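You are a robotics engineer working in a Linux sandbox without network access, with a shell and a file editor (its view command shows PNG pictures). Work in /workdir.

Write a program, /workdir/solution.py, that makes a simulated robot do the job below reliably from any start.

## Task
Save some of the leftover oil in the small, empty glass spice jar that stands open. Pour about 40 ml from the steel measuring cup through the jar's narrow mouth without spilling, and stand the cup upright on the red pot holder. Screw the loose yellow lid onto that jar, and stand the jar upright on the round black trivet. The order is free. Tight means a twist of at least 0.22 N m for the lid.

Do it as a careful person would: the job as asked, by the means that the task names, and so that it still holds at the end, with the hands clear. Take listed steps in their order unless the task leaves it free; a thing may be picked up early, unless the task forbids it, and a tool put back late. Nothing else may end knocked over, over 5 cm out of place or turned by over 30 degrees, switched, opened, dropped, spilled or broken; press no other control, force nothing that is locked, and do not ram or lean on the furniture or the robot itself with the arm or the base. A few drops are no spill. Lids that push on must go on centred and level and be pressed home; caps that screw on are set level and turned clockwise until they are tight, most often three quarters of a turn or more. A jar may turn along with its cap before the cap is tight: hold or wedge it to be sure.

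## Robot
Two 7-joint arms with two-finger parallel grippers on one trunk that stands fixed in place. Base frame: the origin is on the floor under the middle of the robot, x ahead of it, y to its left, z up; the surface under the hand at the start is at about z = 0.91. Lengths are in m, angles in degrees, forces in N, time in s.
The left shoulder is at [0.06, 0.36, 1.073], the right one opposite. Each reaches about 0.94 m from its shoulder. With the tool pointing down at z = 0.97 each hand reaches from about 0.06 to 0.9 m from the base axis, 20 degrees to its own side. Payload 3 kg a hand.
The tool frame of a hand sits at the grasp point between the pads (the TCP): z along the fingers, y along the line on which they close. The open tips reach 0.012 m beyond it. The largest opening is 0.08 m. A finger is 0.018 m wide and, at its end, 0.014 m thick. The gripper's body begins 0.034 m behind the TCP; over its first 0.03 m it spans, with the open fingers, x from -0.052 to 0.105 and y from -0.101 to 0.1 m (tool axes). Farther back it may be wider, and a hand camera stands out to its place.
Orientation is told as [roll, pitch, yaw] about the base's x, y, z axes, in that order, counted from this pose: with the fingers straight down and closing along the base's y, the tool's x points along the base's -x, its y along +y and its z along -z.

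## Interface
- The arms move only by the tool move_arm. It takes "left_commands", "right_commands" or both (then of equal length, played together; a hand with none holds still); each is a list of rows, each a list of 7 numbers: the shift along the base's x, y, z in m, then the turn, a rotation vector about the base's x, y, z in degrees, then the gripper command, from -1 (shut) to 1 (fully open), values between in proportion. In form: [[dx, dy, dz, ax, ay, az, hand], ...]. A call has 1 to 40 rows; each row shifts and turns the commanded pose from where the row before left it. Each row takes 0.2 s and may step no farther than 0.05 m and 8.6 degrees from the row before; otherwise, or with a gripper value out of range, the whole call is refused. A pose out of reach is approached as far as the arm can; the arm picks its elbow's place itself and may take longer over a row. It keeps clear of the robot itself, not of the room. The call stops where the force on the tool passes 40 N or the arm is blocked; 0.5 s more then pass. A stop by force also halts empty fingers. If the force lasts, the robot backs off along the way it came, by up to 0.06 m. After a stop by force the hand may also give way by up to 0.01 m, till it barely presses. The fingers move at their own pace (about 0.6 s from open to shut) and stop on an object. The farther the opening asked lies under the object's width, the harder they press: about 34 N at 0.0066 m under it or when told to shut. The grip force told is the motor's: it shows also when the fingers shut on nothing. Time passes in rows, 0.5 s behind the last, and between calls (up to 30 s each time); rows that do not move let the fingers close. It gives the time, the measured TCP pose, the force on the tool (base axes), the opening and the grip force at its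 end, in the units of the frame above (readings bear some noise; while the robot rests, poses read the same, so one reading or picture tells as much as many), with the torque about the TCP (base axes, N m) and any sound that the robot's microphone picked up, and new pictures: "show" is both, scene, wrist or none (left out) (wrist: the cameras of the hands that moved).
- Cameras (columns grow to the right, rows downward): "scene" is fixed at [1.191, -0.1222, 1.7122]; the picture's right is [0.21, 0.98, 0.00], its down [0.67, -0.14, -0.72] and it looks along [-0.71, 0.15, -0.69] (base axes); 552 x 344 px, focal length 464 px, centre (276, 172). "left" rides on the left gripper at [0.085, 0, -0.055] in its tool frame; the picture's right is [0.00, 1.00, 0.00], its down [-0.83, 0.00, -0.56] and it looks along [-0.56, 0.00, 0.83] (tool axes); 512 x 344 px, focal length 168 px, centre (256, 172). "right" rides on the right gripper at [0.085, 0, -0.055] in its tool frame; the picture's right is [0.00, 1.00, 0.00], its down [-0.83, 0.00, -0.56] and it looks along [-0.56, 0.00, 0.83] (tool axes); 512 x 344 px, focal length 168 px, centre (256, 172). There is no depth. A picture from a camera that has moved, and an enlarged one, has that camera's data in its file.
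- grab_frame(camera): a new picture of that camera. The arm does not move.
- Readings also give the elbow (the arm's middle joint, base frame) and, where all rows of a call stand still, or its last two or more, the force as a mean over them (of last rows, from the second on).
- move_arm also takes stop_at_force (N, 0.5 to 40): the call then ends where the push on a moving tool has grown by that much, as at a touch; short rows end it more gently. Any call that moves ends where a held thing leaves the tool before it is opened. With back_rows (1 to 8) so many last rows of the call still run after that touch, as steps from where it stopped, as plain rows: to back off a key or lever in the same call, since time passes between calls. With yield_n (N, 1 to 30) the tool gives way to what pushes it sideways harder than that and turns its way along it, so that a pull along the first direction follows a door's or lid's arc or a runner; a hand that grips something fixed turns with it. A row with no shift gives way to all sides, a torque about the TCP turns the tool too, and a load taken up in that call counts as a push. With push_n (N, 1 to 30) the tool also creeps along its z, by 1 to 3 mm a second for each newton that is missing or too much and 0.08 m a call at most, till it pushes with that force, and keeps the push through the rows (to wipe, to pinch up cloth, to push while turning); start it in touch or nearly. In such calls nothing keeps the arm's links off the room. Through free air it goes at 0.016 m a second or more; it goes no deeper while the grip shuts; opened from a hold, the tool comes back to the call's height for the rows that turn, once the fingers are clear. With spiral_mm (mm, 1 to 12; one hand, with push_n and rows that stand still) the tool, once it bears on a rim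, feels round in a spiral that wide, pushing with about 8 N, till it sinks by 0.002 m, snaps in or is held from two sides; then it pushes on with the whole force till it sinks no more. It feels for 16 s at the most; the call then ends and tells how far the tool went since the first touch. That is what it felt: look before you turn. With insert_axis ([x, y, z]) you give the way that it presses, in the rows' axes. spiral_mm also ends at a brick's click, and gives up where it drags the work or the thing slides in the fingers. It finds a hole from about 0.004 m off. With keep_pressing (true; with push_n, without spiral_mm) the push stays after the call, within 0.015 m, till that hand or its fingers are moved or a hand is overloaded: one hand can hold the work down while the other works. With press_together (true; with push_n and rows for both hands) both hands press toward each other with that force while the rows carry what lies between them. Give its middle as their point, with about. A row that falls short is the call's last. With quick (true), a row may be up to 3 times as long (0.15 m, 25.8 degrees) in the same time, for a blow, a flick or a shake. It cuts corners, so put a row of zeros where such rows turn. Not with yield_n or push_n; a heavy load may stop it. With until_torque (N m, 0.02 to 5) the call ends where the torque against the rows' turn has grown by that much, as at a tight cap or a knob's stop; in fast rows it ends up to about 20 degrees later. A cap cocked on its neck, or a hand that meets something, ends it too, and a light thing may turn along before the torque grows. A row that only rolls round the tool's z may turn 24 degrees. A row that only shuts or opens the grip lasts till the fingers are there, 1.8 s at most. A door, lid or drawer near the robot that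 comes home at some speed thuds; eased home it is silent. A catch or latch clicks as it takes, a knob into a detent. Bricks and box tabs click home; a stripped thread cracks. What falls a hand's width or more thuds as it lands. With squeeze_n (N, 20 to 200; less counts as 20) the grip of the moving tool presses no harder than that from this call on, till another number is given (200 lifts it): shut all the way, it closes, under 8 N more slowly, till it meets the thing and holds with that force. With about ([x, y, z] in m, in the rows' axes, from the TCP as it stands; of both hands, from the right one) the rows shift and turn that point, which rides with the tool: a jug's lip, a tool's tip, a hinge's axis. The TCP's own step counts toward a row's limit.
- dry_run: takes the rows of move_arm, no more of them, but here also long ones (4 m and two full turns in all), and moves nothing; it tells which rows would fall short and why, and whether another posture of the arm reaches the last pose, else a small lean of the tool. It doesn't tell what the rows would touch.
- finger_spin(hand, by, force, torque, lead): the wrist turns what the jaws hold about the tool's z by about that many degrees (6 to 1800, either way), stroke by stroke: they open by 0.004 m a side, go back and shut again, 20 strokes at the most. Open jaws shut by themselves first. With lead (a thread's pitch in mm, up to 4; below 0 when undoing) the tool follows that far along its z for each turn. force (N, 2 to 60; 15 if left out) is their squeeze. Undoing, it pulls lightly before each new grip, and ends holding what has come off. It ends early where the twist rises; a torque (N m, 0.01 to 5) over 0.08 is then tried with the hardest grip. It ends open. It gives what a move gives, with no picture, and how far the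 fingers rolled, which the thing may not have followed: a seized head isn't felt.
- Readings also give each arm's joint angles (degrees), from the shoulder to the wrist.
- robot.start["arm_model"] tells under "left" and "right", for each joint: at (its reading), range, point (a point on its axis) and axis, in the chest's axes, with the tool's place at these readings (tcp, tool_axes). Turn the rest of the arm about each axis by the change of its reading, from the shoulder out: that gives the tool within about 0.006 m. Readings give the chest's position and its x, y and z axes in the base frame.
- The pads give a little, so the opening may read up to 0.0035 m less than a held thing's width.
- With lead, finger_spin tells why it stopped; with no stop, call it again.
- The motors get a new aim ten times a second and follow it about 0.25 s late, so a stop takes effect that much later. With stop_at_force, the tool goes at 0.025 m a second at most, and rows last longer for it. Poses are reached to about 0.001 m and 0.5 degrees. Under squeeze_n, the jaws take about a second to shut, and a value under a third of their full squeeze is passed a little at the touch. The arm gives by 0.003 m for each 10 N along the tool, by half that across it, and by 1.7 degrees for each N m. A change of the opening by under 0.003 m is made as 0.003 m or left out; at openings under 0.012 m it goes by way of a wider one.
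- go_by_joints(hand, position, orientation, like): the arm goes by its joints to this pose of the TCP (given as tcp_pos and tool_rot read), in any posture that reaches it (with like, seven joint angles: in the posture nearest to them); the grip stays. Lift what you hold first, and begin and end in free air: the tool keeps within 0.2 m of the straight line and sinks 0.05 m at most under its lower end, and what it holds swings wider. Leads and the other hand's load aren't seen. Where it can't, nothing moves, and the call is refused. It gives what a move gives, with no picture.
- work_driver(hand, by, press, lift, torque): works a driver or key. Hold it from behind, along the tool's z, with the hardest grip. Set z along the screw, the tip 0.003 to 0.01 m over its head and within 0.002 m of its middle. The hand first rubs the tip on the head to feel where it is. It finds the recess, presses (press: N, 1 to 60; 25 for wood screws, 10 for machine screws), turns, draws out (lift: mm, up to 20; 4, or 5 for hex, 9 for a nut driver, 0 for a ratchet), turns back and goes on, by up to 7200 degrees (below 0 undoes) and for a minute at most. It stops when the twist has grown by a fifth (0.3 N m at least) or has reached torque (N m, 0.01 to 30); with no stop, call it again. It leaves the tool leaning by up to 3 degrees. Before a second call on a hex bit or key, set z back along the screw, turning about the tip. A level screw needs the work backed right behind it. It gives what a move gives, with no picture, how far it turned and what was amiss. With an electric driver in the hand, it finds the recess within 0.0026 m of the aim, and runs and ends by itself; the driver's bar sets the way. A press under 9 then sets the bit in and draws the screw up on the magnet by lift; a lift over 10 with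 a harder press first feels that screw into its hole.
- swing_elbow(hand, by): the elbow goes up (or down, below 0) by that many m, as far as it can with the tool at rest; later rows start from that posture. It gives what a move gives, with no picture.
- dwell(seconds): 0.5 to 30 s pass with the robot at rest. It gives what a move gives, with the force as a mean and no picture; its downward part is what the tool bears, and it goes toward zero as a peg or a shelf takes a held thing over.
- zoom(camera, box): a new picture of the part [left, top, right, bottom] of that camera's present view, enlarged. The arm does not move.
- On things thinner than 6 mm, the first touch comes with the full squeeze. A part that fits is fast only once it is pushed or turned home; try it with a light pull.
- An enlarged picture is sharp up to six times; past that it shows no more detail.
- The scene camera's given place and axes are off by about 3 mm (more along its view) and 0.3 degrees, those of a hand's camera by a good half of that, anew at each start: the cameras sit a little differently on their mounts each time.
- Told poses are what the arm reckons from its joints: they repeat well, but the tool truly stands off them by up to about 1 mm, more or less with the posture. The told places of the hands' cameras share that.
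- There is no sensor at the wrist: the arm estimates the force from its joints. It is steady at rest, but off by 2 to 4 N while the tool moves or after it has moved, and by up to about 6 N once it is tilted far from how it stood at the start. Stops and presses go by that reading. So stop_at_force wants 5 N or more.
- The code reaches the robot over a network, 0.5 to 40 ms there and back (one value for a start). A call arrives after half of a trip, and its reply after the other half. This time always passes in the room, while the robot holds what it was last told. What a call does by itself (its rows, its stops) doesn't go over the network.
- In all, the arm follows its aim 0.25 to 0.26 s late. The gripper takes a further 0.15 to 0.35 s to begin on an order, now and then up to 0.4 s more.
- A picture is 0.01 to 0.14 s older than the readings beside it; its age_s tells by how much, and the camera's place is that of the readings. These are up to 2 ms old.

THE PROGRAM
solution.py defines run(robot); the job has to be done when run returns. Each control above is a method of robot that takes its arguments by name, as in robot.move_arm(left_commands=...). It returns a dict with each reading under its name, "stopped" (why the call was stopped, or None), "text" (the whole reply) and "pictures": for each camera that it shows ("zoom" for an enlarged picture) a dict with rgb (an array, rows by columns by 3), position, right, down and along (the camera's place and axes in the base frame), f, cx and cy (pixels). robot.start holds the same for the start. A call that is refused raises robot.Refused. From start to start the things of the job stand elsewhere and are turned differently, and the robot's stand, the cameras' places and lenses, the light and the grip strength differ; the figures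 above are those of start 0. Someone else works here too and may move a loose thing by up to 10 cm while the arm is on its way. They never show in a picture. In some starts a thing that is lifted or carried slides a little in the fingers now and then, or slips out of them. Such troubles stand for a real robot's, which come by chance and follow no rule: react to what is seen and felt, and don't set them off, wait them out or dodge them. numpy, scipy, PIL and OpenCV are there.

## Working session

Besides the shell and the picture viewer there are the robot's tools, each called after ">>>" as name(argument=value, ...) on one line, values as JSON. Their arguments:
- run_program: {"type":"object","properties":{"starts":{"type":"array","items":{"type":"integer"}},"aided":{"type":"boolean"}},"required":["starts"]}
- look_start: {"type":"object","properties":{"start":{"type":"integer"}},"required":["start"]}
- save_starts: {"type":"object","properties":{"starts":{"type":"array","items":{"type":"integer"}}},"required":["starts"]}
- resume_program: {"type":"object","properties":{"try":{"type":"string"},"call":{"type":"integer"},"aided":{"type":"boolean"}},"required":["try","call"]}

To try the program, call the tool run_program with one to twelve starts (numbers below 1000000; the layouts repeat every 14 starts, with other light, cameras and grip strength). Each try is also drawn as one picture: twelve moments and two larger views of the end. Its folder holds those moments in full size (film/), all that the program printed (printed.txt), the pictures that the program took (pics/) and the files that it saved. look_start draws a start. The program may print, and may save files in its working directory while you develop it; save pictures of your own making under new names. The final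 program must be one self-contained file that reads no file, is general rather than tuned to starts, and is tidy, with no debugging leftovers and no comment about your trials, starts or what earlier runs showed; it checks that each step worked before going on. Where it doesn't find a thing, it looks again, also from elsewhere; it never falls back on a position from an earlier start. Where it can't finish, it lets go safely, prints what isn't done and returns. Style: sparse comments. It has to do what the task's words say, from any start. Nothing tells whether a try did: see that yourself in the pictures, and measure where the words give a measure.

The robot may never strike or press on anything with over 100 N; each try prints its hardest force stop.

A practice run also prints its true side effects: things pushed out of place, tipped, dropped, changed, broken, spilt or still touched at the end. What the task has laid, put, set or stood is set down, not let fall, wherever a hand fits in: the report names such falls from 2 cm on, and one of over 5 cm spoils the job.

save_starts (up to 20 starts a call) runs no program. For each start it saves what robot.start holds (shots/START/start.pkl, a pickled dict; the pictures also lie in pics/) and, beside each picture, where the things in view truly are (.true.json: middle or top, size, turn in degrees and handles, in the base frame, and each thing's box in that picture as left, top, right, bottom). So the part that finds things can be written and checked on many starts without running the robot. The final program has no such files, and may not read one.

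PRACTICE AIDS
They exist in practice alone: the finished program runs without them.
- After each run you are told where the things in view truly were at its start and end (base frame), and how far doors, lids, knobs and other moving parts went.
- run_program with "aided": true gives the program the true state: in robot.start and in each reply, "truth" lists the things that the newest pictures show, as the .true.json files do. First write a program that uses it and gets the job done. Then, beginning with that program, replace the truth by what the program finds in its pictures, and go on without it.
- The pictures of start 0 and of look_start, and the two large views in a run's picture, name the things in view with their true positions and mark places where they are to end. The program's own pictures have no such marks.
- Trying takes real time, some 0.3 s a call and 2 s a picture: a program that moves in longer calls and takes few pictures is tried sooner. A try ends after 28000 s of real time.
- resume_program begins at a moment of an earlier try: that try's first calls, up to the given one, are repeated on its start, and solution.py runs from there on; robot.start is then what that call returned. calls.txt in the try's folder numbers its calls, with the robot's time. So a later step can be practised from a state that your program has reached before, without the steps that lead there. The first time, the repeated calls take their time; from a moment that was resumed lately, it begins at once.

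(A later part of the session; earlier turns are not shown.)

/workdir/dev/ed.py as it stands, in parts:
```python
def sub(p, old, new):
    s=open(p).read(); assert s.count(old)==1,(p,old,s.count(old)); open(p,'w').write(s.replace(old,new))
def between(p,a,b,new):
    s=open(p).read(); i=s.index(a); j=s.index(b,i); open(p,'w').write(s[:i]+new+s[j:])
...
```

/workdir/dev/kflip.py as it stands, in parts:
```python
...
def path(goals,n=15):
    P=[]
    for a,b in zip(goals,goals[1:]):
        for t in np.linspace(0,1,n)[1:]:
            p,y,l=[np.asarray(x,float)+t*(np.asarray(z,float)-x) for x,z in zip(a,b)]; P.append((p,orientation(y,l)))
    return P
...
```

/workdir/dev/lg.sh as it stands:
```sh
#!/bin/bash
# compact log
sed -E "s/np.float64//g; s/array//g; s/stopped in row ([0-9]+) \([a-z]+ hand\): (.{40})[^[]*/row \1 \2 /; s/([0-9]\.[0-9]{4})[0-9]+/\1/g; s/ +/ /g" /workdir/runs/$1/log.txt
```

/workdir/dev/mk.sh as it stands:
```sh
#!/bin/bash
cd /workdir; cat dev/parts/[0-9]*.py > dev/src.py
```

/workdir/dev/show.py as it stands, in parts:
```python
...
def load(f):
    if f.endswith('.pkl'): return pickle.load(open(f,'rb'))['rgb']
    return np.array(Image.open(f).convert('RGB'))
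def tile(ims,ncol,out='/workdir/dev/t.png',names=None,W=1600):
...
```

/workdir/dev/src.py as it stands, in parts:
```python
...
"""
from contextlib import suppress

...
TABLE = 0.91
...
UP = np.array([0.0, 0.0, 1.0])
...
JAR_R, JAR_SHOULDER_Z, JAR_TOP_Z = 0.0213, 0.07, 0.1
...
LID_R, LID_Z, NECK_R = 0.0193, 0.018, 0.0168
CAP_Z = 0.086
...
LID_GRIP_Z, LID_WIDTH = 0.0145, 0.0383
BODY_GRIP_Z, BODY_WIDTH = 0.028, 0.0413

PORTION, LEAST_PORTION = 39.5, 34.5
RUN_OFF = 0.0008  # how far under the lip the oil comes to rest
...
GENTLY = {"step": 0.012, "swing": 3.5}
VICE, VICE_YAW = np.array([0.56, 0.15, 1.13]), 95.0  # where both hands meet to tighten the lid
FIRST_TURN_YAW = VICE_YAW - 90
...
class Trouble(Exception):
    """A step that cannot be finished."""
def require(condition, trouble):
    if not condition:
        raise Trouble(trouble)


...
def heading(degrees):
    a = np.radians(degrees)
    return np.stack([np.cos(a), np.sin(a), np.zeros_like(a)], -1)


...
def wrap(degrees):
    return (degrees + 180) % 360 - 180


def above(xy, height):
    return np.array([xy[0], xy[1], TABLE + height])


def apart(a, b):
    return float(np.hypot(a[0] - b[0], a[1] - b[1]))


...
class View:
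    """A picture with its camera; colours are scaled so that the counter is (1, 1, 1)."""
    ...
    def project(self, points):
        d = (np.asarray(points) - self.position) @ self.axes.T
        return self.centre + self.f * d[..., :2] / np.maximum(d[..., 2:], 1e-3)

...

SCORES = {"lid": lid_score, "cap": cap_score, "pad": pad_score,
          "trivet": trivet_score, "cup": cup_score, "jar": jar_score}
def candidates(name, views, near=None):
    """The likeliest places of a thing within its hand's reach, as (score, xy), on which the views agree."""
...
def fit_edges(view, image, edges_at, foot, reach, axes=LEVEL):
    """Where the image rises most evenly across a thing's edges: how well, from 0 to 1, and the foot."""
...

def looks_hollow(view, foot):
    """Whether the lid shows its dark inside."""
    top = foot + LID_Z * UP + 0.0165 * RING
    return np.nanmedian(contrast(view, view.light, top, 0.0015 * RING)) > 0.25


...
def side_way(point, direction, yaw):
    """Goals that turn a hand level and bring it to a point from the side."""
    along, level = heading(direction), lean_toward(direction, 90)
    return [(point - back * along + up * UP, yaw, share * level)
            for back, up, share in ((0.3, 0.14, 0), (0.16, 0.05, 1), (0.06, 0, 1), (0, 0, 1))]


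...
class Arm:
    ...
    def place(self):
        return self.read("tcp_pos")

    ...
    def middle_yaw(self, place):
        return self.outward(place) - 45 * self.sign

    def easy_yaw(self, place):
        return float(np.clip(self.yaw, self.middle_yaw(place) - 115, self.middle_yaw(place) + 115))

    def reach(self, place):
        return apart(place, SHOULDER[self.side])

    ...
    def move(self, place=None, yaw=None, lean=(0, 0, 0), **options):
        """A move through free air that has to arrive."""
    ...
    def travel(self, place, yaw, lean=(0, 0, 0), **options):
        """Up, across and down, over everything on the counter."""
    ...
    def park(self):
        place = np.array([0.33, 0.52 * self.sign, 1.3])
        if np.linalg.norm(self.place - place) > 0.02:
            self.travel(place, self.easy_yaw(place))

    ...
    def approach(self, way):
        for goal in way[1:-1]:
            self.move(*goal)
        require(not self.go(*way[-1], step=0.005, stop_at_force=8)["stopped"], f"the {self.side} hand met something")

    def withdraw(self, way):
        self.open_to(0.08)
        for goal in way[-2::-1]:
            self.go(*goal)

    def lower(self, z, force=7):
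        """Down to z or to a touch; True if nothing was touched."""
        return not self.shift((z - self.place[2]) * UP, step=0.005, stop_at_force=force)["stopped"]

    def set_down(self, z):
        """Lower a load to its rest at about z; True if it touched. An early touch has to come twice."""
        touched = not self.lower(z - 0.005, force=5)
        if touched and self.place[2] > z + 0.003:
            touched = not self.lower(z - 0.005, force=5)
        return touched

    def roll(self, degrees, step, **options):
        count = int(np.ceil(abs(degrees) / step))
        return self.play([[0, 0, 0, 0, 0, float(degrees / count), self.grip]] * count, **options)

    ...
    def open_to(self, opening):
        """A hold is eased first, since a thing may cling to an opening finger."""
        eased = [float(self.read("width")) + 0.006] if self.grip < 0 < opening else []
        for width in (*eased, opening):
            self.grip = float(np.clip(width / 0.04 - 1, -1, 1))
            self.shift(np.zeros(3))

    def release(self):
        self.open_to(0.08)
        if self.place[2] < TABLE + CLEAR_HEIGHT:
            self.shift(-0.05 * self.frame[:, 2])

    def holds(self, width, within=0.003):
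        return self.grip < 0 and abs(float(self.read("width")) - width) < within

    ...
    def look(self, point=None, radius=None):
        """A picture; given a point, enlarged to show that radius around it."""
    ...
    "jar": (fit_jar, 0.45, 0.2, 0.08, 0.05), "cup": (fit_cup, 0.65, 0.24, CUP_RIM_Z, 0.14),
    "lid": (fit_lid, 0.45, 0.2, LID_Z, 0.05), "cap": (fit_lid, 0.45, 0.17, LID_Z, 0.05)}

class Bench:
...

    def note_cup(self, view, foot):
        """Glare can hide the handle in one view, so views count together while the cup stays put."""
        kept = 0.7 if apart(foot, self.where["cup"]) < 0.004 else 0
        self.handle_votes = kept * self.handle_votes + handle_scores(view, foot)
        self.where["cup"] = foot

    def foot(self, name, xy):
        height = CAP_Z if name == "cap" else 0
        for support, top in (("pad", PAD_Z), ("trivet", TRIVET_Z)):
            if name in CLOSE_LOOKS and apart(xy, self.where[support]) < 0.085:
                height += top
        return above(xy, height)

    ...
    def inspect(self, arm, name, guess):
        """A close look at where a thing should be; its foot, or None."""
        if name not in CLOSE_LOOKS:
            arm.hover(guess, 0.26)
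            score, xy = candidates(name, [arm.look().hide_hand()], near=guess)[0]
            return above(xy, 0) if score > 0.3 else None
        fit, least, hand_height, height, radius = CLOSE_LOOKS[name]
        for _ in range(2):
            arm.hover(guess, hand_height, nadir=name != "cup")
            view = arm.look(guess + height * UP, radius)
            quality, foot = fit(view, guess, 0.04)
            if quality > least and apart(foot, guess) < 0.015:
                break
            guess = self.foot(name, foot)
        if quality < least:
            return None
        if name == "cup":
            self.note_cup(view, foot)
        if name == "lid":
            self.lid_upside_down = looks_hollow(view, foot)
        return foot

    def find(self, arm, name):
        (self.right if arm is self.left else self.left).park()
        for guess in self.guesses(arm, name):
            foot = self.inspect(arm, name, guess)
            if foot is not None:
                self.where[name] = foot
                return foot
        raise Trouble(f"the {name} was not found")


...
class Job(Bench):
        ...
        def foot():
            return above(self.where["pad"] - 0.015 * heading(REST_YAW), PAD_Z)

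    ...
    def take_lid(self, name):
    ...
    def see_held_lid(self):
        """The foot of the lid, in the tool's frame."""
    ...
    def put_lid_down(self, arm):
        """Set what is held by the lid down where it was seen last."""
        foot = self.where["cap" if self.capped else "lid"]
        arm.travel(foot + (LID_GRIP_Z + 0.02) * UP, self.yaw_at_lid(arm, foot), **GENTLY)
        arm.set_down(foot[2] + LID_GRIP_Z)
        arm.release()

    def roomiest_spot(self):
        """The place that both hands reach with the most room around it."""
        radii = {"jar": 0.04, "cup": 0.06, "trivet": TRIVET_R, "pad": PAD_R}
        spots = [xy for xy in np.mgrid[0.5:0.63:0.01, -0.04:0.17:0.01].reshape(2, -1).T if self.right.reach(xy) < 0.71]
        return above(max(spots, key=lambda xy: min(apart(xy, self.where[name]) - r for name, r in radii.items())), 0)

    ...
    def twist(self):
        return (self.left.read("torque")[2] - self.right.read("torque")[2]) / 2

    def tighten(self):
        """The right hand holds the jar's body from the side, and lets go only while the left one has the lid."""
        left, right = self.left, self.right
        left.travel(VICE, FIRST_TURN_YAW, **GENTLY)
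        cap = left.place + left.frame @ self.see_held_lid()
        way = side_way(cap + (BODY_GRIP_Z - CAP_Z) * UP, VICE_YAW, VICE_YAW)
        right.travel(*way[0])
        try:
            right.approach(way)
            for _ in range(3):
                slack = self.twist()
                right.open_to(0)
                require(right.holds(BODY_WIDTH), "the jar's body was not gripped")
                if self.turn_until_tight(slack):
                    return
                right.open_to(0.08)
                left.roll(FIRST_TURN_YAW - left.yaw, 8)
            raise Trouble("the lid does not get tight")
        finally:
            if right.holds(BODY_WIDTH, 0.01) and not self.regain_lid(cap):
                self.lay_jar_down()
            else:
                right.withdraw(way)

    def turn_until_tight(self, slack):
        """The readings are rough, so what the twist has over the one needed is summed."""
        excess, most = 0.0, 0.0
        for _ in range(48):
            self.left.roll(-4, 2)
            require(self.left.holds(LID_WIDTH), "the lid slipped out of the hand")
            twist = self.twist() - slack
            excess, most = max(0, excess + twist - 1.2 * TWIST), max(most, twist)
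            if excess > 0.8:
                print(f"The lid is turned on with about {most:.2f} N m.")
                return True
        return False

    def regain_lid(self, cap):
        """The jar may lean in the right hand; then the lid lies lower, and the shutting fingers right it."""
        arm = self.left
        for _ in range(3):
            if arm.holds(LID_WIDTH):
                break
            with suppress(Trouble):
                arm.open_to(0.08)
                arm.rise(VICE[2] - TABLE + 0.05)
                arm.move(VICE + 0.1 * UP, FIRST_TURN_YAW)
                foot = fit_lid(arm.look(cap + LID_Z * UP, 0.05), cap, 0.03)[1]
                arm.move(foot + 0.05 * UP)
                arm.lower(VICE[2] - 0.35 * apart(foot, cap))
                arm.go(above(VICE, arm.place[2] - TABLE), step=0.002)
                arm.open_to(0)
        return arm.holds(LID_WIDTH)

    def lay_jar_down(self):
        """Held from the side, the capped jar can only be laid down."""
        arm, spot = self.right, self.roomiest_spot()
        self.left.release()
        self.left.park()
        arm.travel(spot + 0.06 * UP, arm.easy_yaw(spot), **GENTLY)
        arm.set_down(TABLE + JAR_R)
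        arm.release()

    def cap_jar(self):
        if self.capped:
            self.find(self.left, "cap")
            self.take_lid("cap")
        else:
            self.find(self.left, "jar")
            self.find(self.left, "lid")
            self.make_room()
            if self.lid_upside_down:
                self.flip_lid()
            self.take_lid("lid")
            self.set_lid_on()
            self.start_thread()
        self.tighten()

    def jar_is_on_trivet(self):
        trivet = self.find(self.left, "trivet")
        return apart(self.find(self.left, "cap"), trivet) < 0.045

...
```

```bash
cd /workdir; cp dev/src.py dev/bak/final_v3.py; rm -rf dev/bak/parts_v4; cp -r dev/parts dev/bak/parts_v4; bash dev/lg.sh 033_start207 | grep -E "!!|TROUBLE|>> (take_lid|set_lid|start_thr|tighten|stand_jar|put_lid|flip)" | cut -c1-250; grep -n "" runs/049_start260007/calls.txt | sed -n '245,330p' | cut -d: -f2 | tr '\n' ';'; ls dev/*.py
```

```text
 !! left move_arm row 3 the force on the tool changed by as much [] [0.7109 0.0806 1.0051] 0.0326
>> take_lid ['lid']
>> set_lid_on []
 !! left move_arm row 5 the held thing left the tool; the comman ['stopped in row 5 (left hand): the held thing left the tool; the commanded pose is now the measured one'] [0.5687 0.1191 1.0483] 0.0
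TROUBLE stopped in row 5 (left hand): the held thing left the tool
>> take_lid ['lid']
>> set_lid_on []
 !! left move_arm row 7 the force on the tool changed by as much [] [0.715 0.0846 1.028 ] 0.0382
TROUBLE the lid does not go over the jar's neck
>> put_lid_back []
 !! left move_arm row 6 the force on the tool changed by as much [] [0.4947 0.0845 0.9245] 0.0382
>> take_lid ['lid']
>> set_lid_on []
 !! left move_arm row 8 the force on the tool changed by as much [] [0.7128 0.0821 1.0257] 0.0382
TROUBLE the lid does not go over the jar's neck
>> put_lid_back []
 !! left move_arm row 6 the force on the tool changed by as much [] [0.4913 0.0824 0.9243] 0.0382
>> take_lid ['lid']
>> set_lid_on []
 !! left move_arm row 19 the held thing left the tool; the comman ['stopped in row 19 (left hand): the held thing left the tool; the commanded pose is now the measured one'] [0.6093 0.0808 1.0808] 0.0281
TROUBLE stopped in row 19 (left hand): the held thing left the tool
>> take_lid ['lid']
>> set_lid_on []
 !! left move_arm row 3 the force on the tool changed by as much [] [0.7105 0.0806 1.0133] 0.0379
>> start_thread []
>> tighten []
>> stand_jar []
 !! left move_arm row 7 the force on the tool changed by as much [] [0.7498 0.2475 1.0285] 0.0382
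245 462.5 s move_arm;246 465.1 s move_arm;247 465.8 s move_arm;248 465.8 s grab_frame;249 465.9 s grab_frame;250 467.8 s move_arm;251 469.8 s move_arm;252 470.7 s move_arm;253 471.4 s move_arm;254 477.6 s move_arm;255 478.6 s dwell;256 478.6 s zoom;257 479.8 s move_arm;258 482.3 s move_arm;259 485.6 s move_arm;260 487.7 s move_arm;261 488.7 s dwell;262 488.7 s grab_frame;263 490.8 s move_arm;264 492.0 s move_arm;265 492.9 s move_arm;266 494.2 s move_arm;267 497.5 s move_arm;268 498.2 s move_arm;269 499.0 s move_arm;270 501.2 s go_by_joints;271 502.0 s move_arm;272 506.3 s move_arm;273 507.8 s move_arm;274 509.5 s move_arm;275 511.4 s move_arm;276 512.5 s move_arm;277 514.0 s move_arm;278 514.8 s move_arm;279 516.3 s move_arm;280 517.5 s move_arm;281 520.2 s go_by_joints;282 520.9 s move_arm;283 524.6 s go_by_joints;284 525.5 s move_arm;285 526.6 s dwell;286 526.6 s zoom;287 527.9 s move_arm;288 528.9 s dwell;289 529.0 s zoom;290 529.7 s move_arm;291 532.9 s move_arm;292 533.9 s dwell;293 533.9 s zoom;294 534.7 s move_arm;295 536.6 s move_arm;296 538.0 s move_arm;297 539.7 s move_arm;298 548.2 s move_arm;299 552.2 s move_arm;300 553.2 s dwell;301 553.2 s zoom;302 554.0 s move_arm;303 558.1 s move_arm;304 559.7 s move_arm;305 561.4 s move_arm;306 563.5 s move_arm;307 564.6 s move_arm;308 566.1 s move_arm;309 566.9 s move_arm;310 568.4 s move_arm;311 569.7 s move_arm;312 572.3 s go_by_joints;313 573.1 s move_arm;314 576.9 s go_by_joints;315 577.8 s move_arm;316 578.8 s dwell;317 578.9 s zoom;318 580.1 s move_arm;319 581.2 s dwell;320 581.2 s zoom;321 582.0 s move_arm;322 585.3 s move_arm;323 586.3 s dwell;324 586.4 s zoom;325 587.1 s move_arm;326 589.3 s move_arm;327 590.9 s move_arm;328 592.7 s move_arm;329 598.1 s move_arm;330 598.8 s move_arm;dev/base0.py
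dev/col.py
dev/collect.py
dev/cupg.py
dev/debug.py
dev/ed.py
dev/fing0.py
dev/fing1.py
dev/fing2.py
dev/firstfind.py
dev/jumps.py
dev/kflip.py
dev/kin.py
dev/kpour.py
dev/kpour2.py
dev/meas.py
dev/mv.py
dev/ov.py
dev/p_flip.py
dev/p_grip.py
dev/p_perturb.py
dev/p_pour.py
dev/p_q.py
dev/p_rel.py
dev/p_rest.py
dev/p_seat.py
dev/p_twist.py
dev/p_vice.py
dev/r.py
dev/sheet.py
dev/show.py
dev/src.py
dev/tcup.py
dev/tfit.py
dev/tfloor.py
dev/thandle.py
dev/theld.py
dev/theld2.py
dev/theld3.py
dev/theld4.py
dev/theld5.py
dev/theld6.py
dev/theld7.py
dev/theld8.py
dev/thollow.py
dev/tile.py
dev/tjar.py
dev/tjar2.py
dev/tjar3.py
dev/tjar4.py
dev/tlid.py
dev/toil.py
dev/tpad.py
dev/truth.py
dev/tspot.py
dev/tsurvey.py
```

View /workdir/runs/049_start260007/film.png

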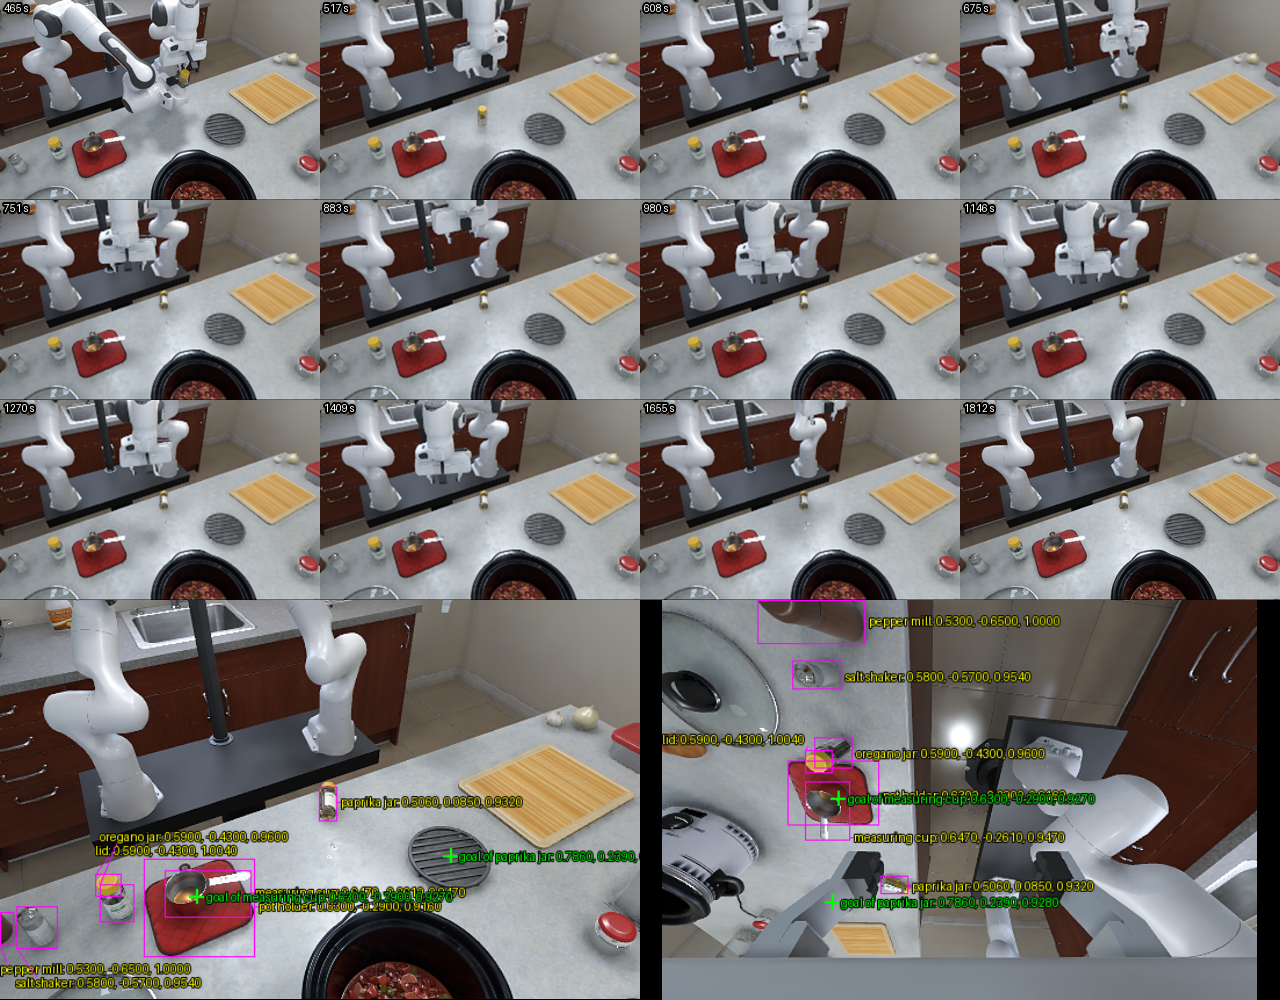

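```bash
cd /workdir; ls runs/049_start260007/*.pkl | head -30 | xargs -n1 basename | tr '\n' ' '; cat dev/show.py dev/ed.py dev/p_vice.py; grep -n "" runs/049_start260007/calls.txt | sed -n '329,345p' | cut -d: -f2 | tr '\n' ';'; sed -n '244,262p' runs/041_start260007/calls.txt | tr '\n' ';'
```

```text
001_l_regain_lid.pkl 002_l_run.pkl 003_l_inspect.pkl 004_l_take_lid.pkl 005_l_take_lid.pkl 006_l_see_held_lid.pkl 007_l_inspect.pkl 008_l_take_lid.pkl 009_l_take_lid.pkl 010_l_inspect.pkl 011_l_inspect.pkl 012_l_guesses.pkl 013_l_inspect.pkl 014_l_inspect.pkl 015_l_guesses.pkl 016_l_guesses.pkl 017_l_inspect.pkl 018_l_inspect.pkl 019_l_inspect.pkl 020_l_inspect.pkl 021_l_inspect.pkl 022_l_inspect.pkl 023_l_guesses.pkl 024_l_guesses.pkl 025_l_inspect.pkl 026_l_inspect.pkl 027_l_inspect.pkl 028_l_inspect.pkl 029_l_inspect.pkl 030_l_inspect.pkl import sys,pickle,numpy as np,cv2
from PIL import Image
def load(f):
    if f.endswith('.pkl'): return pickle.load(open(f,'rb'))['rgb']
    return np.array(Image.open(f).convert('RGB'))
def tile(ims,ncol,out='/workdir/dev/t.png',names=None,W=1600):
    w=W//ncol; h=int(w*344/512); o=[]
    for i,im in enumerate(ims):
        k=min(w/im.shape[1],h/im.shape[0]); im=cv2.resize(im,(int(im.shape[1]*k),int(im.shape[0]*k)),interpolation=cv2.INTER_AREA)
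        c=np.zeros((h,w,3),np.uint8); c[:im.shape[0],:im.shape[1]]=im
        if names: cv2.putText(c,names[i],(3,12),0,0.4,(255,255,0),1)
        o.append(c)
    while len(o)%ncol: o.append(o[0]*0)
    Image.fromarray(np.vstack([np.hstack(o[i:i+ncol]) for i in range(0,len(o),ncol)])).save(out)
if __name__=='__main__':
    fs=sys.argv[2:]; tile([load(f) for f in fs],int(sys.argv[1]),names=[f.replace('runs/','').replace('start','')[:-4] for f in fs])
def sub(p, old, new):
    s=open(p).read(); assert s.count(old)==1,(p,old,s.count(old)); open(p,'w').write(s.replace(old,new))
def between(p,a,b,new):
    s=open(p).read(); i=s.index(a); j=s.index(b,i); open(p,'w').write(s[:i]+new+s[j:])
B,V,S,F,O,A,N,J=[f'/workdir/dev/parts/{n}.py' for n in ('10_base','20_view','30_survey','40_fits','45_oil','50_arm','60_bench','70_job')]


def run(robot):
    job = resumed(robot); L, R = job.left, job.right; L.grip = R.grip = -1.0
    job.where.update(jar=above([.629, .002], 0), cup=above([.63, -.3], PAD_Z), pad=above([.63, -.29], 0), trivet=above([.786, .239], 0), lid=above([.57, .12], 0), cap=above([.629, .002], CAP_Z))
    job.capped = True; job.in_jar = 40; L.white = R.white = (175., 178., 180.)
    cap = VICE - LID_GRIP_Z * UP
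    way = side_way(cap + (BODY_GRIP_Z - CAP_Z) * UP, VICE_YAW, VICE_YAW)
    print('right has it', R.holds(BODY_WIDTH, 0.01), 'regained', job.regain_lid(cap))
    if not L.holds(LID_WIDTH):
        job.lay_jar_down(); job.let_go(); return
    L.look(); R.withdraw(way); job.let_go()
    print(job.attempt(job.cap_jar), job.attempt(job.stand_jar)); job.let_go()
329 598.1 s move_arm;330 598.8 s move_arm;331 600.0 s move_arm;332 601.3 s move_arm;333 602.6 s move_arm;334 605.2 s go_by_joints;335 606.0 s move_arm;336 608.4 s go_by_joints;337 609.4 s move_arm;338 610.4 s dwell;339 610.4 s zoom;340 611.5 s move_arm;341 612.5 s dwell;342 612.5 s zoom;343 613.8 s dwell;344 613.8 s grab_frame;345 615.7 s move_arm;244 460.8 s move_arm;245 462.5 s move_arm;246 465.1 s move_arm;247 465.8 s move_arm;248 467.7 s move_arm;249 468.9 s move_arm;250 469.8 s move_arm;251 471.1 s move_arm;252 474.4 s move_arm;253 475.1 s move_arm;254 475.9 s move_arm;255 478.1 s go_by_joints;256 478.9 s move_arm;257 480.3 s move_arm;258 481.6 s move_arm;259 482.8 s move_arm;260 485.3 s go_by_joints;261 486.8 s move_arm;262 490.0 s go_by_joints;
```

```bash
cd /workdir; python dev/show.py 3 runs/049_start260007/0{12,13,14,15,17,18}_*.pkl
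```

```text
(no output)
```

View /workdir/dev/t.png

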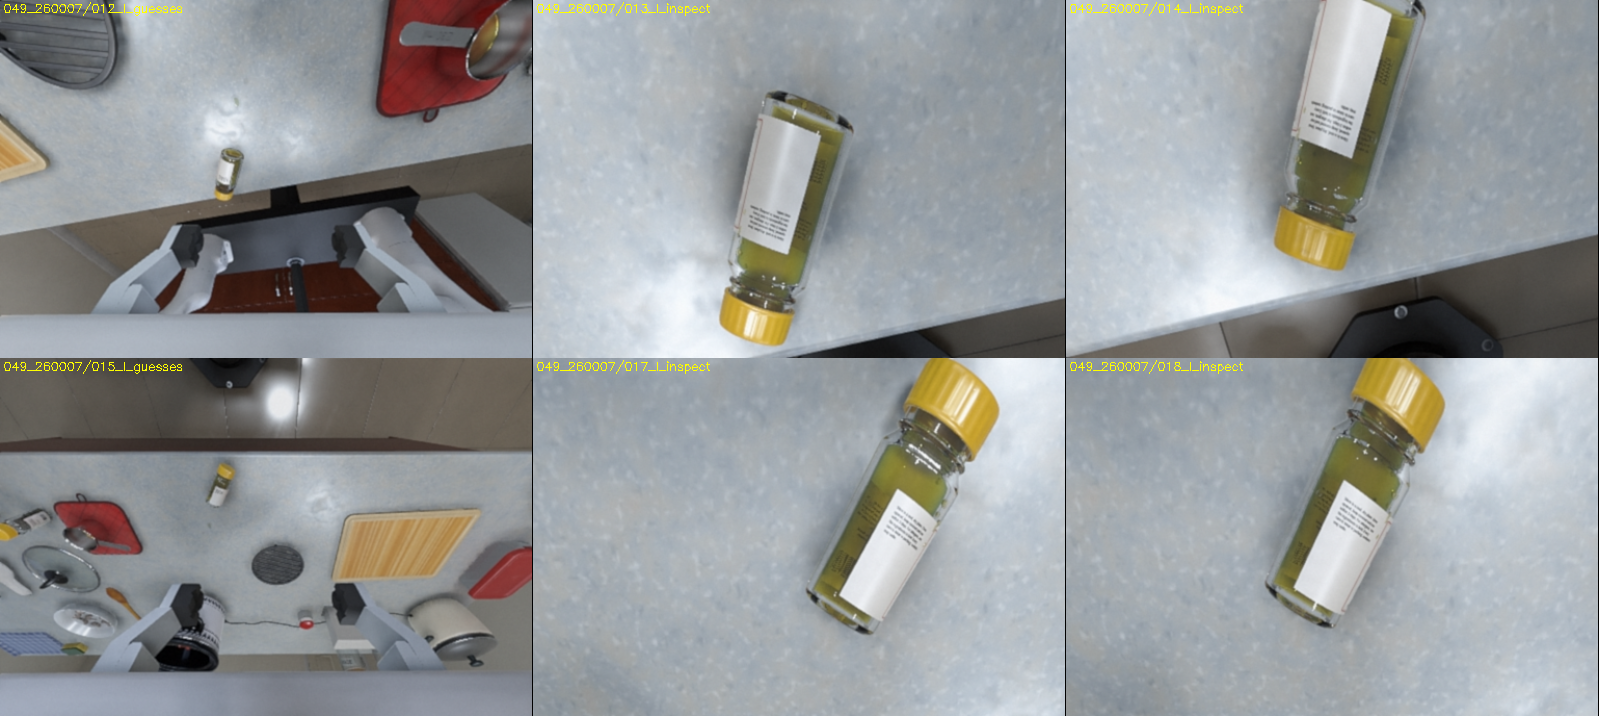

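```bash
cd /workdir; cat > dev/tfall.py <<'EOF'
import sys,pickle,numpy as np,cv2
sys.path.insert(0,'dev')
from src import *
from show import tile
ims=[]
for f in sys.argv[1:]:
    d=pickle.load(open(f,'rb'))
    w=np.median(d['rgb'].reshape(-1,3),0)
    v=View(d,white=w); print(f,w)
    g=np.minimum(v.rgb[...,0],v.rgb[...,1])-v.rgb[...,2]
    ims+=[d['rgb']]+[cv2.applyColorMap(np.uint8(np.clip(x,0,1)*255),cv2.COLORMAP_JET)[...,::-1] for x in (v.yellow,v.copper*2+.2,g)]
tile(ims,4)
EOF
python dev/tfall.py runs/049_start260007/0{13,14,17}_*.pkl runs/049_start260007/015_*.pkl; ls runs/047_start260007/*.pkl | head -12; ls runs/048_start260007
```

```text
runs/049_start260007/013_l_inspect.pkl [160. 167. 172.]
runs/049_start260007/014_l_inspect.pkl [154. 160. 166.]
runs/049_start260007/017_l_inspect.pkl [166. 173. 178.]
runs/049_start260007/015_l_guesses.pkl [130. 133. 134.]
runs/047_start260007/001_l_grip_lid.pkl
runs/047_start260007/002_l_grip_lid.pkl
runs/047_start260007/003_l_grip_lid.pkl
runs/047_start260007/004_l_grip_lid.pkl
runs/047_start260007/005_l_inspect.pkl
runs/047_start260007/006_l_inspect.pkl
runs/047_start260007/007_l_guesses.pkl
runs/047_start260007/008_l_inspect.pkl
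runs/047_start260007/009_l_inspect.pkl
runs/047_start260007/010_l_guesses.pkl
runs/047_start260007/011_l_guesses.pkl
runs/047_start260007/012_l_inspect.pkl
001_l_grip_lid.pkl
002_l_grip_lid.pkl
003_l_grip_lid.pkl
004_l_grip_lid.pkl
005_l_grip_lid.pkl
006_l_grip_lid.pkl
007_l_grip_lid.pkl
008_l_grip_lid.pkl
calls.txt
film
film.png
log.txt
pics
printed.txt
solution.py
```

View /workdir/dev/t.png

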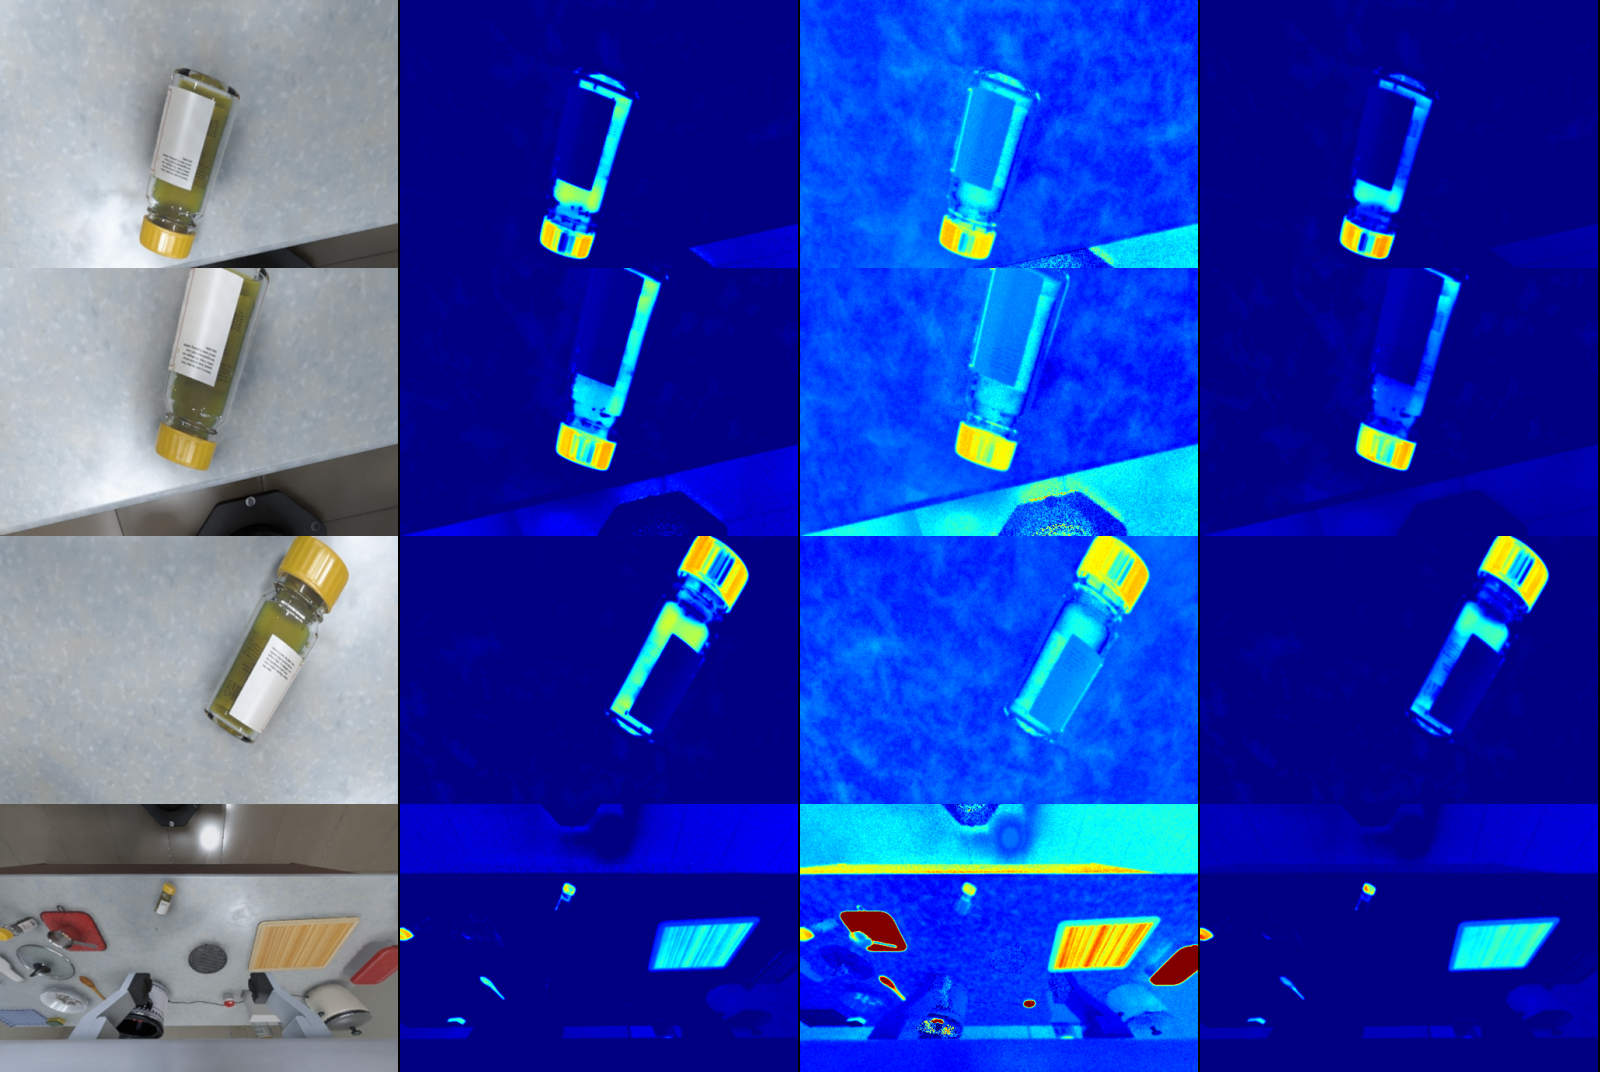

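```bash
cd /workdir; python - <<'EOF'
import sys; sys.path.insert(0,'dev')
from ed import *
sub(B,'from contextlib import suppress','from contextlib import contextmanager, suppress')
sub(S,'''SCORES = {"lid": lid_score, "cap": cap_score, "pad": pad_score,''','''SCORES = {"lid": lid_score, "cap": cap_score, "fallen cap": lid_score, "pad": pad_score,''')
sub(F,'''def looks_hollow(view, foot):''','''def fit_fallen_cap(view, spot, reach=0.015):
    """For the capped jar on its side: quality, the spot under its lid, and the bearing from its oil to its lid."""
    image, steps, fits = -view.yellow, np.linspace(-1, 1, 4)[:, None], []
    for angle in range(0, 360, 5):
        along, across = heading(angle), heading(angle + 90)
        edges = [(LID_Z / 2 * along + 0.014 * steps * across, along)]
        for side in (across, -across):
            edges += [(LID_R * side + 0.005 * steps * along, side),
                      (0.016 * side + (0.003 * steps - 0.029) * along, 5 * side)]
        quality, middle = fit_edges(view, image, lambda at: edges, spot + JAR_R * UP, reach)
        fits.append((quality, middle - JAR_R * UP, angle))
    return max(fits, key=lambda fit: fit[0])


def looks_hollow(view, foot):''')
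EOF
bash dev/mk.sh; cat > dev/tfall2.py <<'EOF'
import sys,pickle,numpy as np,cv2,time
sys.path.insert(0,'dev')
from src import *
from show import tile
ims=[];names=[]
for f in sys.argv[1:]:
    d=pickle.load(open(f,'rb'))
    v=View(d,white=d['white'])
    s,xy=candidates('fallen cap',[v])[0]
    t=time.time(); q,p,a=fit_fallen_cap(v,above(xy,0),0.02)
    print(f,round(s,2),xy.round(4),'->',round(q,2),p.round(4),a,round(time.time()-t,1),'middle',(p-0.045*heading(a)).round(4))
    im=d['rgb'].copy()
    for s_,t_ in [(0,0),(-.067,0),(-.095,0),(.009,0),(0,LID_R),(0,-LID_R)]:
        cv2.circle(im,np.int32(v.project(p+JAR_R*UP+s_*heading(a)+t_*heading(a+90))).tolist(),4,(255,0,0),-1)
    ims.append(im);names.append(f'{f[5:8]} {q:.2f}')
tile(ims,4,names=names)
EOF
python dev/tfall2.py runs/049_start260007/0{12,13,14,15,17,18,19,21}_*.pkl runs/047_start260007/0{05,07,08,10,12}_*.pkl runs/036_start300/0{39,48}_*.pkl runs/036_start300/035*.pkl
```

```text
runs/049_start260007/012_l_guesses.pkl 0.45 [0.455  0.1175] -> 0.32 [0.4776 0.1033 0.91  ] 340 0.8 middle [0.4353 0.1187 0.91  ]
runs/049_start260007/013_l_inspect.pkl 0.42 [0.475  0.1075] -> 0.77 [0.4651 0.1094 0.91  ] 150 0.8 middle [0.5041 0.0869 0.91  ]
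runs/049_start260007/014_l_inspect.pkl 0.51 [0.475 0.105] -> 0.84 [0.4663 0.108  0.91  ] 150 0.8 middle [0.5053 0.0855 0.91  ]
runs/049_start260007/015_l_guesses.pkl 0.57 [0.48   0.1025] -> 0.41 [0.4691 0.1077 0.91  ] 150 0.8 middle [0.5081 0.0852 0.91  ]
runs/049_start260007/017_l_inspect.pkl 0.34 [0.475 0.11 ] -> 0.85 [0.4665 0.1089 0.91  ] 150 0.8 middle [0.5055 0.0864 0.91  ]
runs/049_start260007/018_l_inspect.pkl 0.44 [0.4825 0.1   ] -> 0.86 [0.4674 0.1086 0.91  ] 150 0.8 middle [0.5064 0.0861 0.91  ]
runs/049_start260007/019_l_inspect.pkl 0.06 [ 0.58   -0.2225] -> 0.1 [ 0.5899 -0.228   0.91  ] 275 0.8 middle [ 0.586  -0.1832  0.91  ]
runs/049_start260007/021_l_inspect.pkl 0.47 [0.5275 0.065 ] -> 0.32 [0.5411 0.0611 0.91  ] 340 0.8 middle [0.4988 0.0765 0.91  ]
runs/047_start260007/005_l_inspect.pkl 0.52 [0.58   0.0525] -> 0.8 [0.5814 0.0377 0.91  ] 270 0.7 middle [0.5814 0.0827 0.91  ]
runs/047_start260007/007_l_guesses.pkl 0.55 [0.58   0.0475] -> 0.57 [0.5818 0.0359 0.91  ] 275 0.7 middle [0.5779 0.0807 0.91  ]
runs/047_start260007/008_l_inspect.pkl 0.51 [0.58 0.05] -> 0.82 [0.5814 0.0363 0.91  ] 275 0.7 middle [0.5775 0.0811 0.91  ]
runs/047_start260007/010_l_guesses.pkl 0.62 [0.585 0.035] -> 0.35 [0.5769 0.0549 0.91  ] 115 0.7 middle [0.5959 0.0141 0.91  ]
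runs/047_start260007/012_l_inspect.pkl 0.55 [0.5825 0.05  ] -> 0.83 [0.5838 0.036  0.91  ] 275 0.8 middle [0.5799 0.0808 0.91  ]
runs/036_start300/039_l_inspect.pkl 0.67 [0.515 0.12 ] -> 0.4 [0.5322 0.1015 0.91  ] 305 1.1 middle [0.5064 0.1384 0.91  ]
runs/036_start300/048_l_inspect.pkl 0.18 [0.5025 0.26  ] -> 0.33 [0.5086 0.2408 0.91  ] 220 0.7 middle [0.5431 0.2697 0.91  ]
runs/036_start300/035_l_gauge_jar.pkl 0.53 [0.675  0.1375] -> 0.39 [0.6627 0.1396 0.91  ] 180 1.0 middle [0.7077 0.1396 0.91  ]
```

View /workdir/dev/t.png

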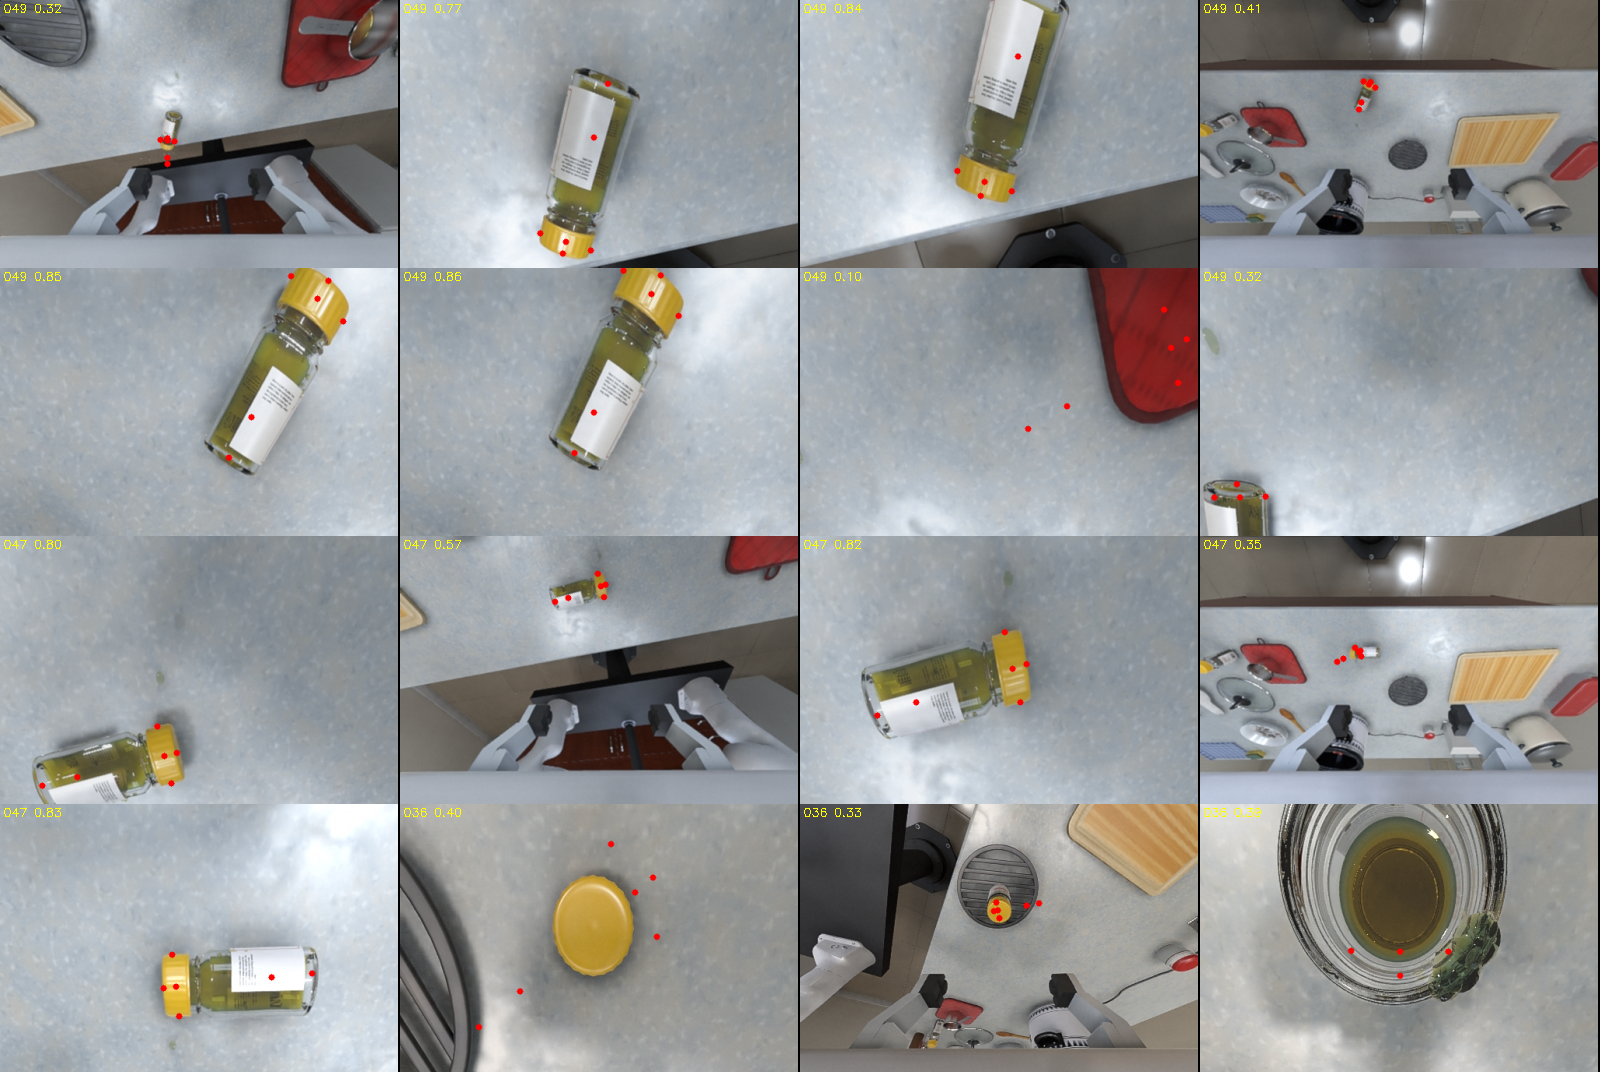

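```bash
cd /workdir; python - <<'EOF'
import sys; sys.path.insert(0,'dev')
from ed import *
sub(N,'''    "lid": (fit_lid, 0.45, 0.2, LID_Z, 0.05), "cap": (fit_lid, 0.45, 0.17, LID_Z, 0.05)}''',
'''    "lid": (fit_lid, 0.45, 0.2, LID_Z, 0.05), "cap": (fit_lid, 0.45, 0.17, LID_Z, 0.05),
    "fallen cap": (fit_fallen_cap, 0.55, 0.2, JAR_R, 0.07)}''')
sub(N,'''            quality, foot = fit(view, guess, 0.04)
''','''            quality, foot, *_ = fit(view, guess, 0.04)
''')
between(J,'''    def tighten(self):''','''    def turn_until_tight''','''    @contextmanager
    def right_hand_beside(self, cap):
        """Around the upright jar's body. It lets go only while the left hand has the lid."""
        arm, way = self.right, side_way(cap + (BODY_GRIP_Z - CAP_Z) * UP, VICE_YAW, VICE_YAW)
        arm.travel(*way[0])
        try:
            arm.approach(way)
            yield
        finally:
            if arm.holds(BODY_WIDTH, 0.01) and not self.regain_lid(cap):
                self.lay_jar_down(arm)
            else:
                arm.withdraw(way)

    def tighten(self):
        left, right = self.left, self.right
        left.travel(VICE, FIRST_TURN_YAW, **GENTLY)
        with self.right_hand_beside(left.place + left.frame @ self.see_held_lid()):
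            for _ in range(3):
                slack = self.twist()
                right.open_to(0)
                require(right.holds(BODY_WIDTH), "the jar's body was not gripped")
                if self.turn_until_tight(slack):
                    return
                right.open_to(0.08)
                left.roll(FIRST_TURN_YAW - left.yaw, 8)
            raise Trouble("the lid does not get tight")

''')
between(J,'''    def lay_jar_down(self):''','''    def cap_jar''','''    def lay_jar_down(self, arm):
        """Held by its body, the capped jar can only be laid down."""
        spot = self.roomiest_spot()
        self.other(arm).release()
        self.other(arm).park()
        arm.travel(spot + 0.06 * UP, arm.easy_yaw(spot), **GENTLY)
        arm.set_down(TABLE + JAR_R)
        self.where["cap"] = above(spot + FALLEN_GRIP * heading(arm.yaw), CAP_Z)
        arm.release()

    def take_fallen_jar(self, arm):
        spot = self.find(arm, "fallen cap")
        for height in (0.08, 0.0):
            quality, spot, angle = fit_fallen_cap(arm.look(spot + JAR_R * UP, 0.06), spot)
            require(quality > 0.5, "the fallen jar is not where it was")
            grip = spot - FALLEN_GRIP * heading(angle) + JAR_R * UP
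            middle = arm.middle_yaw(grip)
            arm.move(above(grip, arm.place[2] - TABLE), middle + np.clip(wrap(angle - middle), -160, 160))
            require(arm.lower(grip[2] + height), "the hand met something on its way to the fallen jar")
        arm.open_to(0)
        require(arm.holds(BODY_WIDTH), "the fallen jar was not gripped")

    def right_fallen_jar(self):
        """The right hand picks it up and turns it upright; the left one takes it over by the lid."""
        self.where["fallen cap"] = self.foot("fallen cap", self.where["cap"])
        if self.right.reach(self.find(self.left, "fallen cap")) > 0.74:
            self.take_fallen_jar(self.left)
            self.lay_jar_down(self.left)
            return self.right_fallen_jar()
        self.take_fallen_jar(self.right)
        cap = VICE - LID_GRIP_Z * UP
        with self.right_hand_beside(cap):
            require(self.regain_lid(cap), "the fallen jar was not handed over")
        self.where["cap"] = self.roomiest_spot() + CAP_Z * UP
        self.put_lid_down(self.left)

    def find_cap(self):
        with suppress(Trouble):
            return self.find(self.left, "cap")
        self.right_fallen_jar()
        return self.find(self.left, "cap")

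''')
sub(J,'''            self.find(self.left, "cap")
            self.take_lid("cap")''','''            self.find_cap()
            self.take_lid("cap")''')
sub(J,'''apart(self.find(self.left, "cap"), trivet) < 0.045''','''apart(self.find_cap(), trivet) < 0.045''')
sub(J,'''            if arm.holds(LID_WIDTH):
                self.put_lid_down(arm)
''','''            if self.capped and arm.holds(BODY_WIDTH, 0.0015):
                self.lay_jar_down(arm)
            elif arm.holds(LID_WIDTH):
                self.put_lid_down(arm)
''')
sub(N,'''        (self.right if arm is self.left else self.left).park()
''','''        self.other(arm).park()
''')
sub(N,'''    def note_cup(self, view, foot):''','''    def other(self, arm):
        return self.right if arm is self.left else self.left

    def note_cup(self, view, foot):''')
sub(B,'''BODY_GRIP_Z, BODY_WIDTH = 0.028, 0.0413
''','''BODY_GRIP_Z, BODY_WIDTH = 0.028, 0.0413
FALLEN_GRIP = CAP_Z + LID_Z / 2 - BODY_GRIP_Z  # the same grip, counted from the lid's middle
''')
EOF
for d in runs/036_*; do bash dev/lg.sh $(basename $d) | grep "right open_to \[0.0\]" | tail -1 | sed -E 's/.* w ([0-9.]+) g.*/\1/' | tr '\n' ' '; done; echo; for d in runs/036_*; do bash dev/lg.sh $(basename $d) | grep "left open_to \[0.0\]" | tail -1 | sed -E 's/.* w ([0-9.]+) g.*/\1/' | tr '\n' ' '; done
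```

```text
0.0420 0.0421 0.0414 0.0423 0.0423 0.0416 0.0413 0.0414 0.0423 0.0414 0.0413 0.0418 
0.0382 0.0382 0.0380 0.0378 0.0383 0.0385 0.0381 0.0385 0.0385 0.0381 0.0383 0.0380 
```

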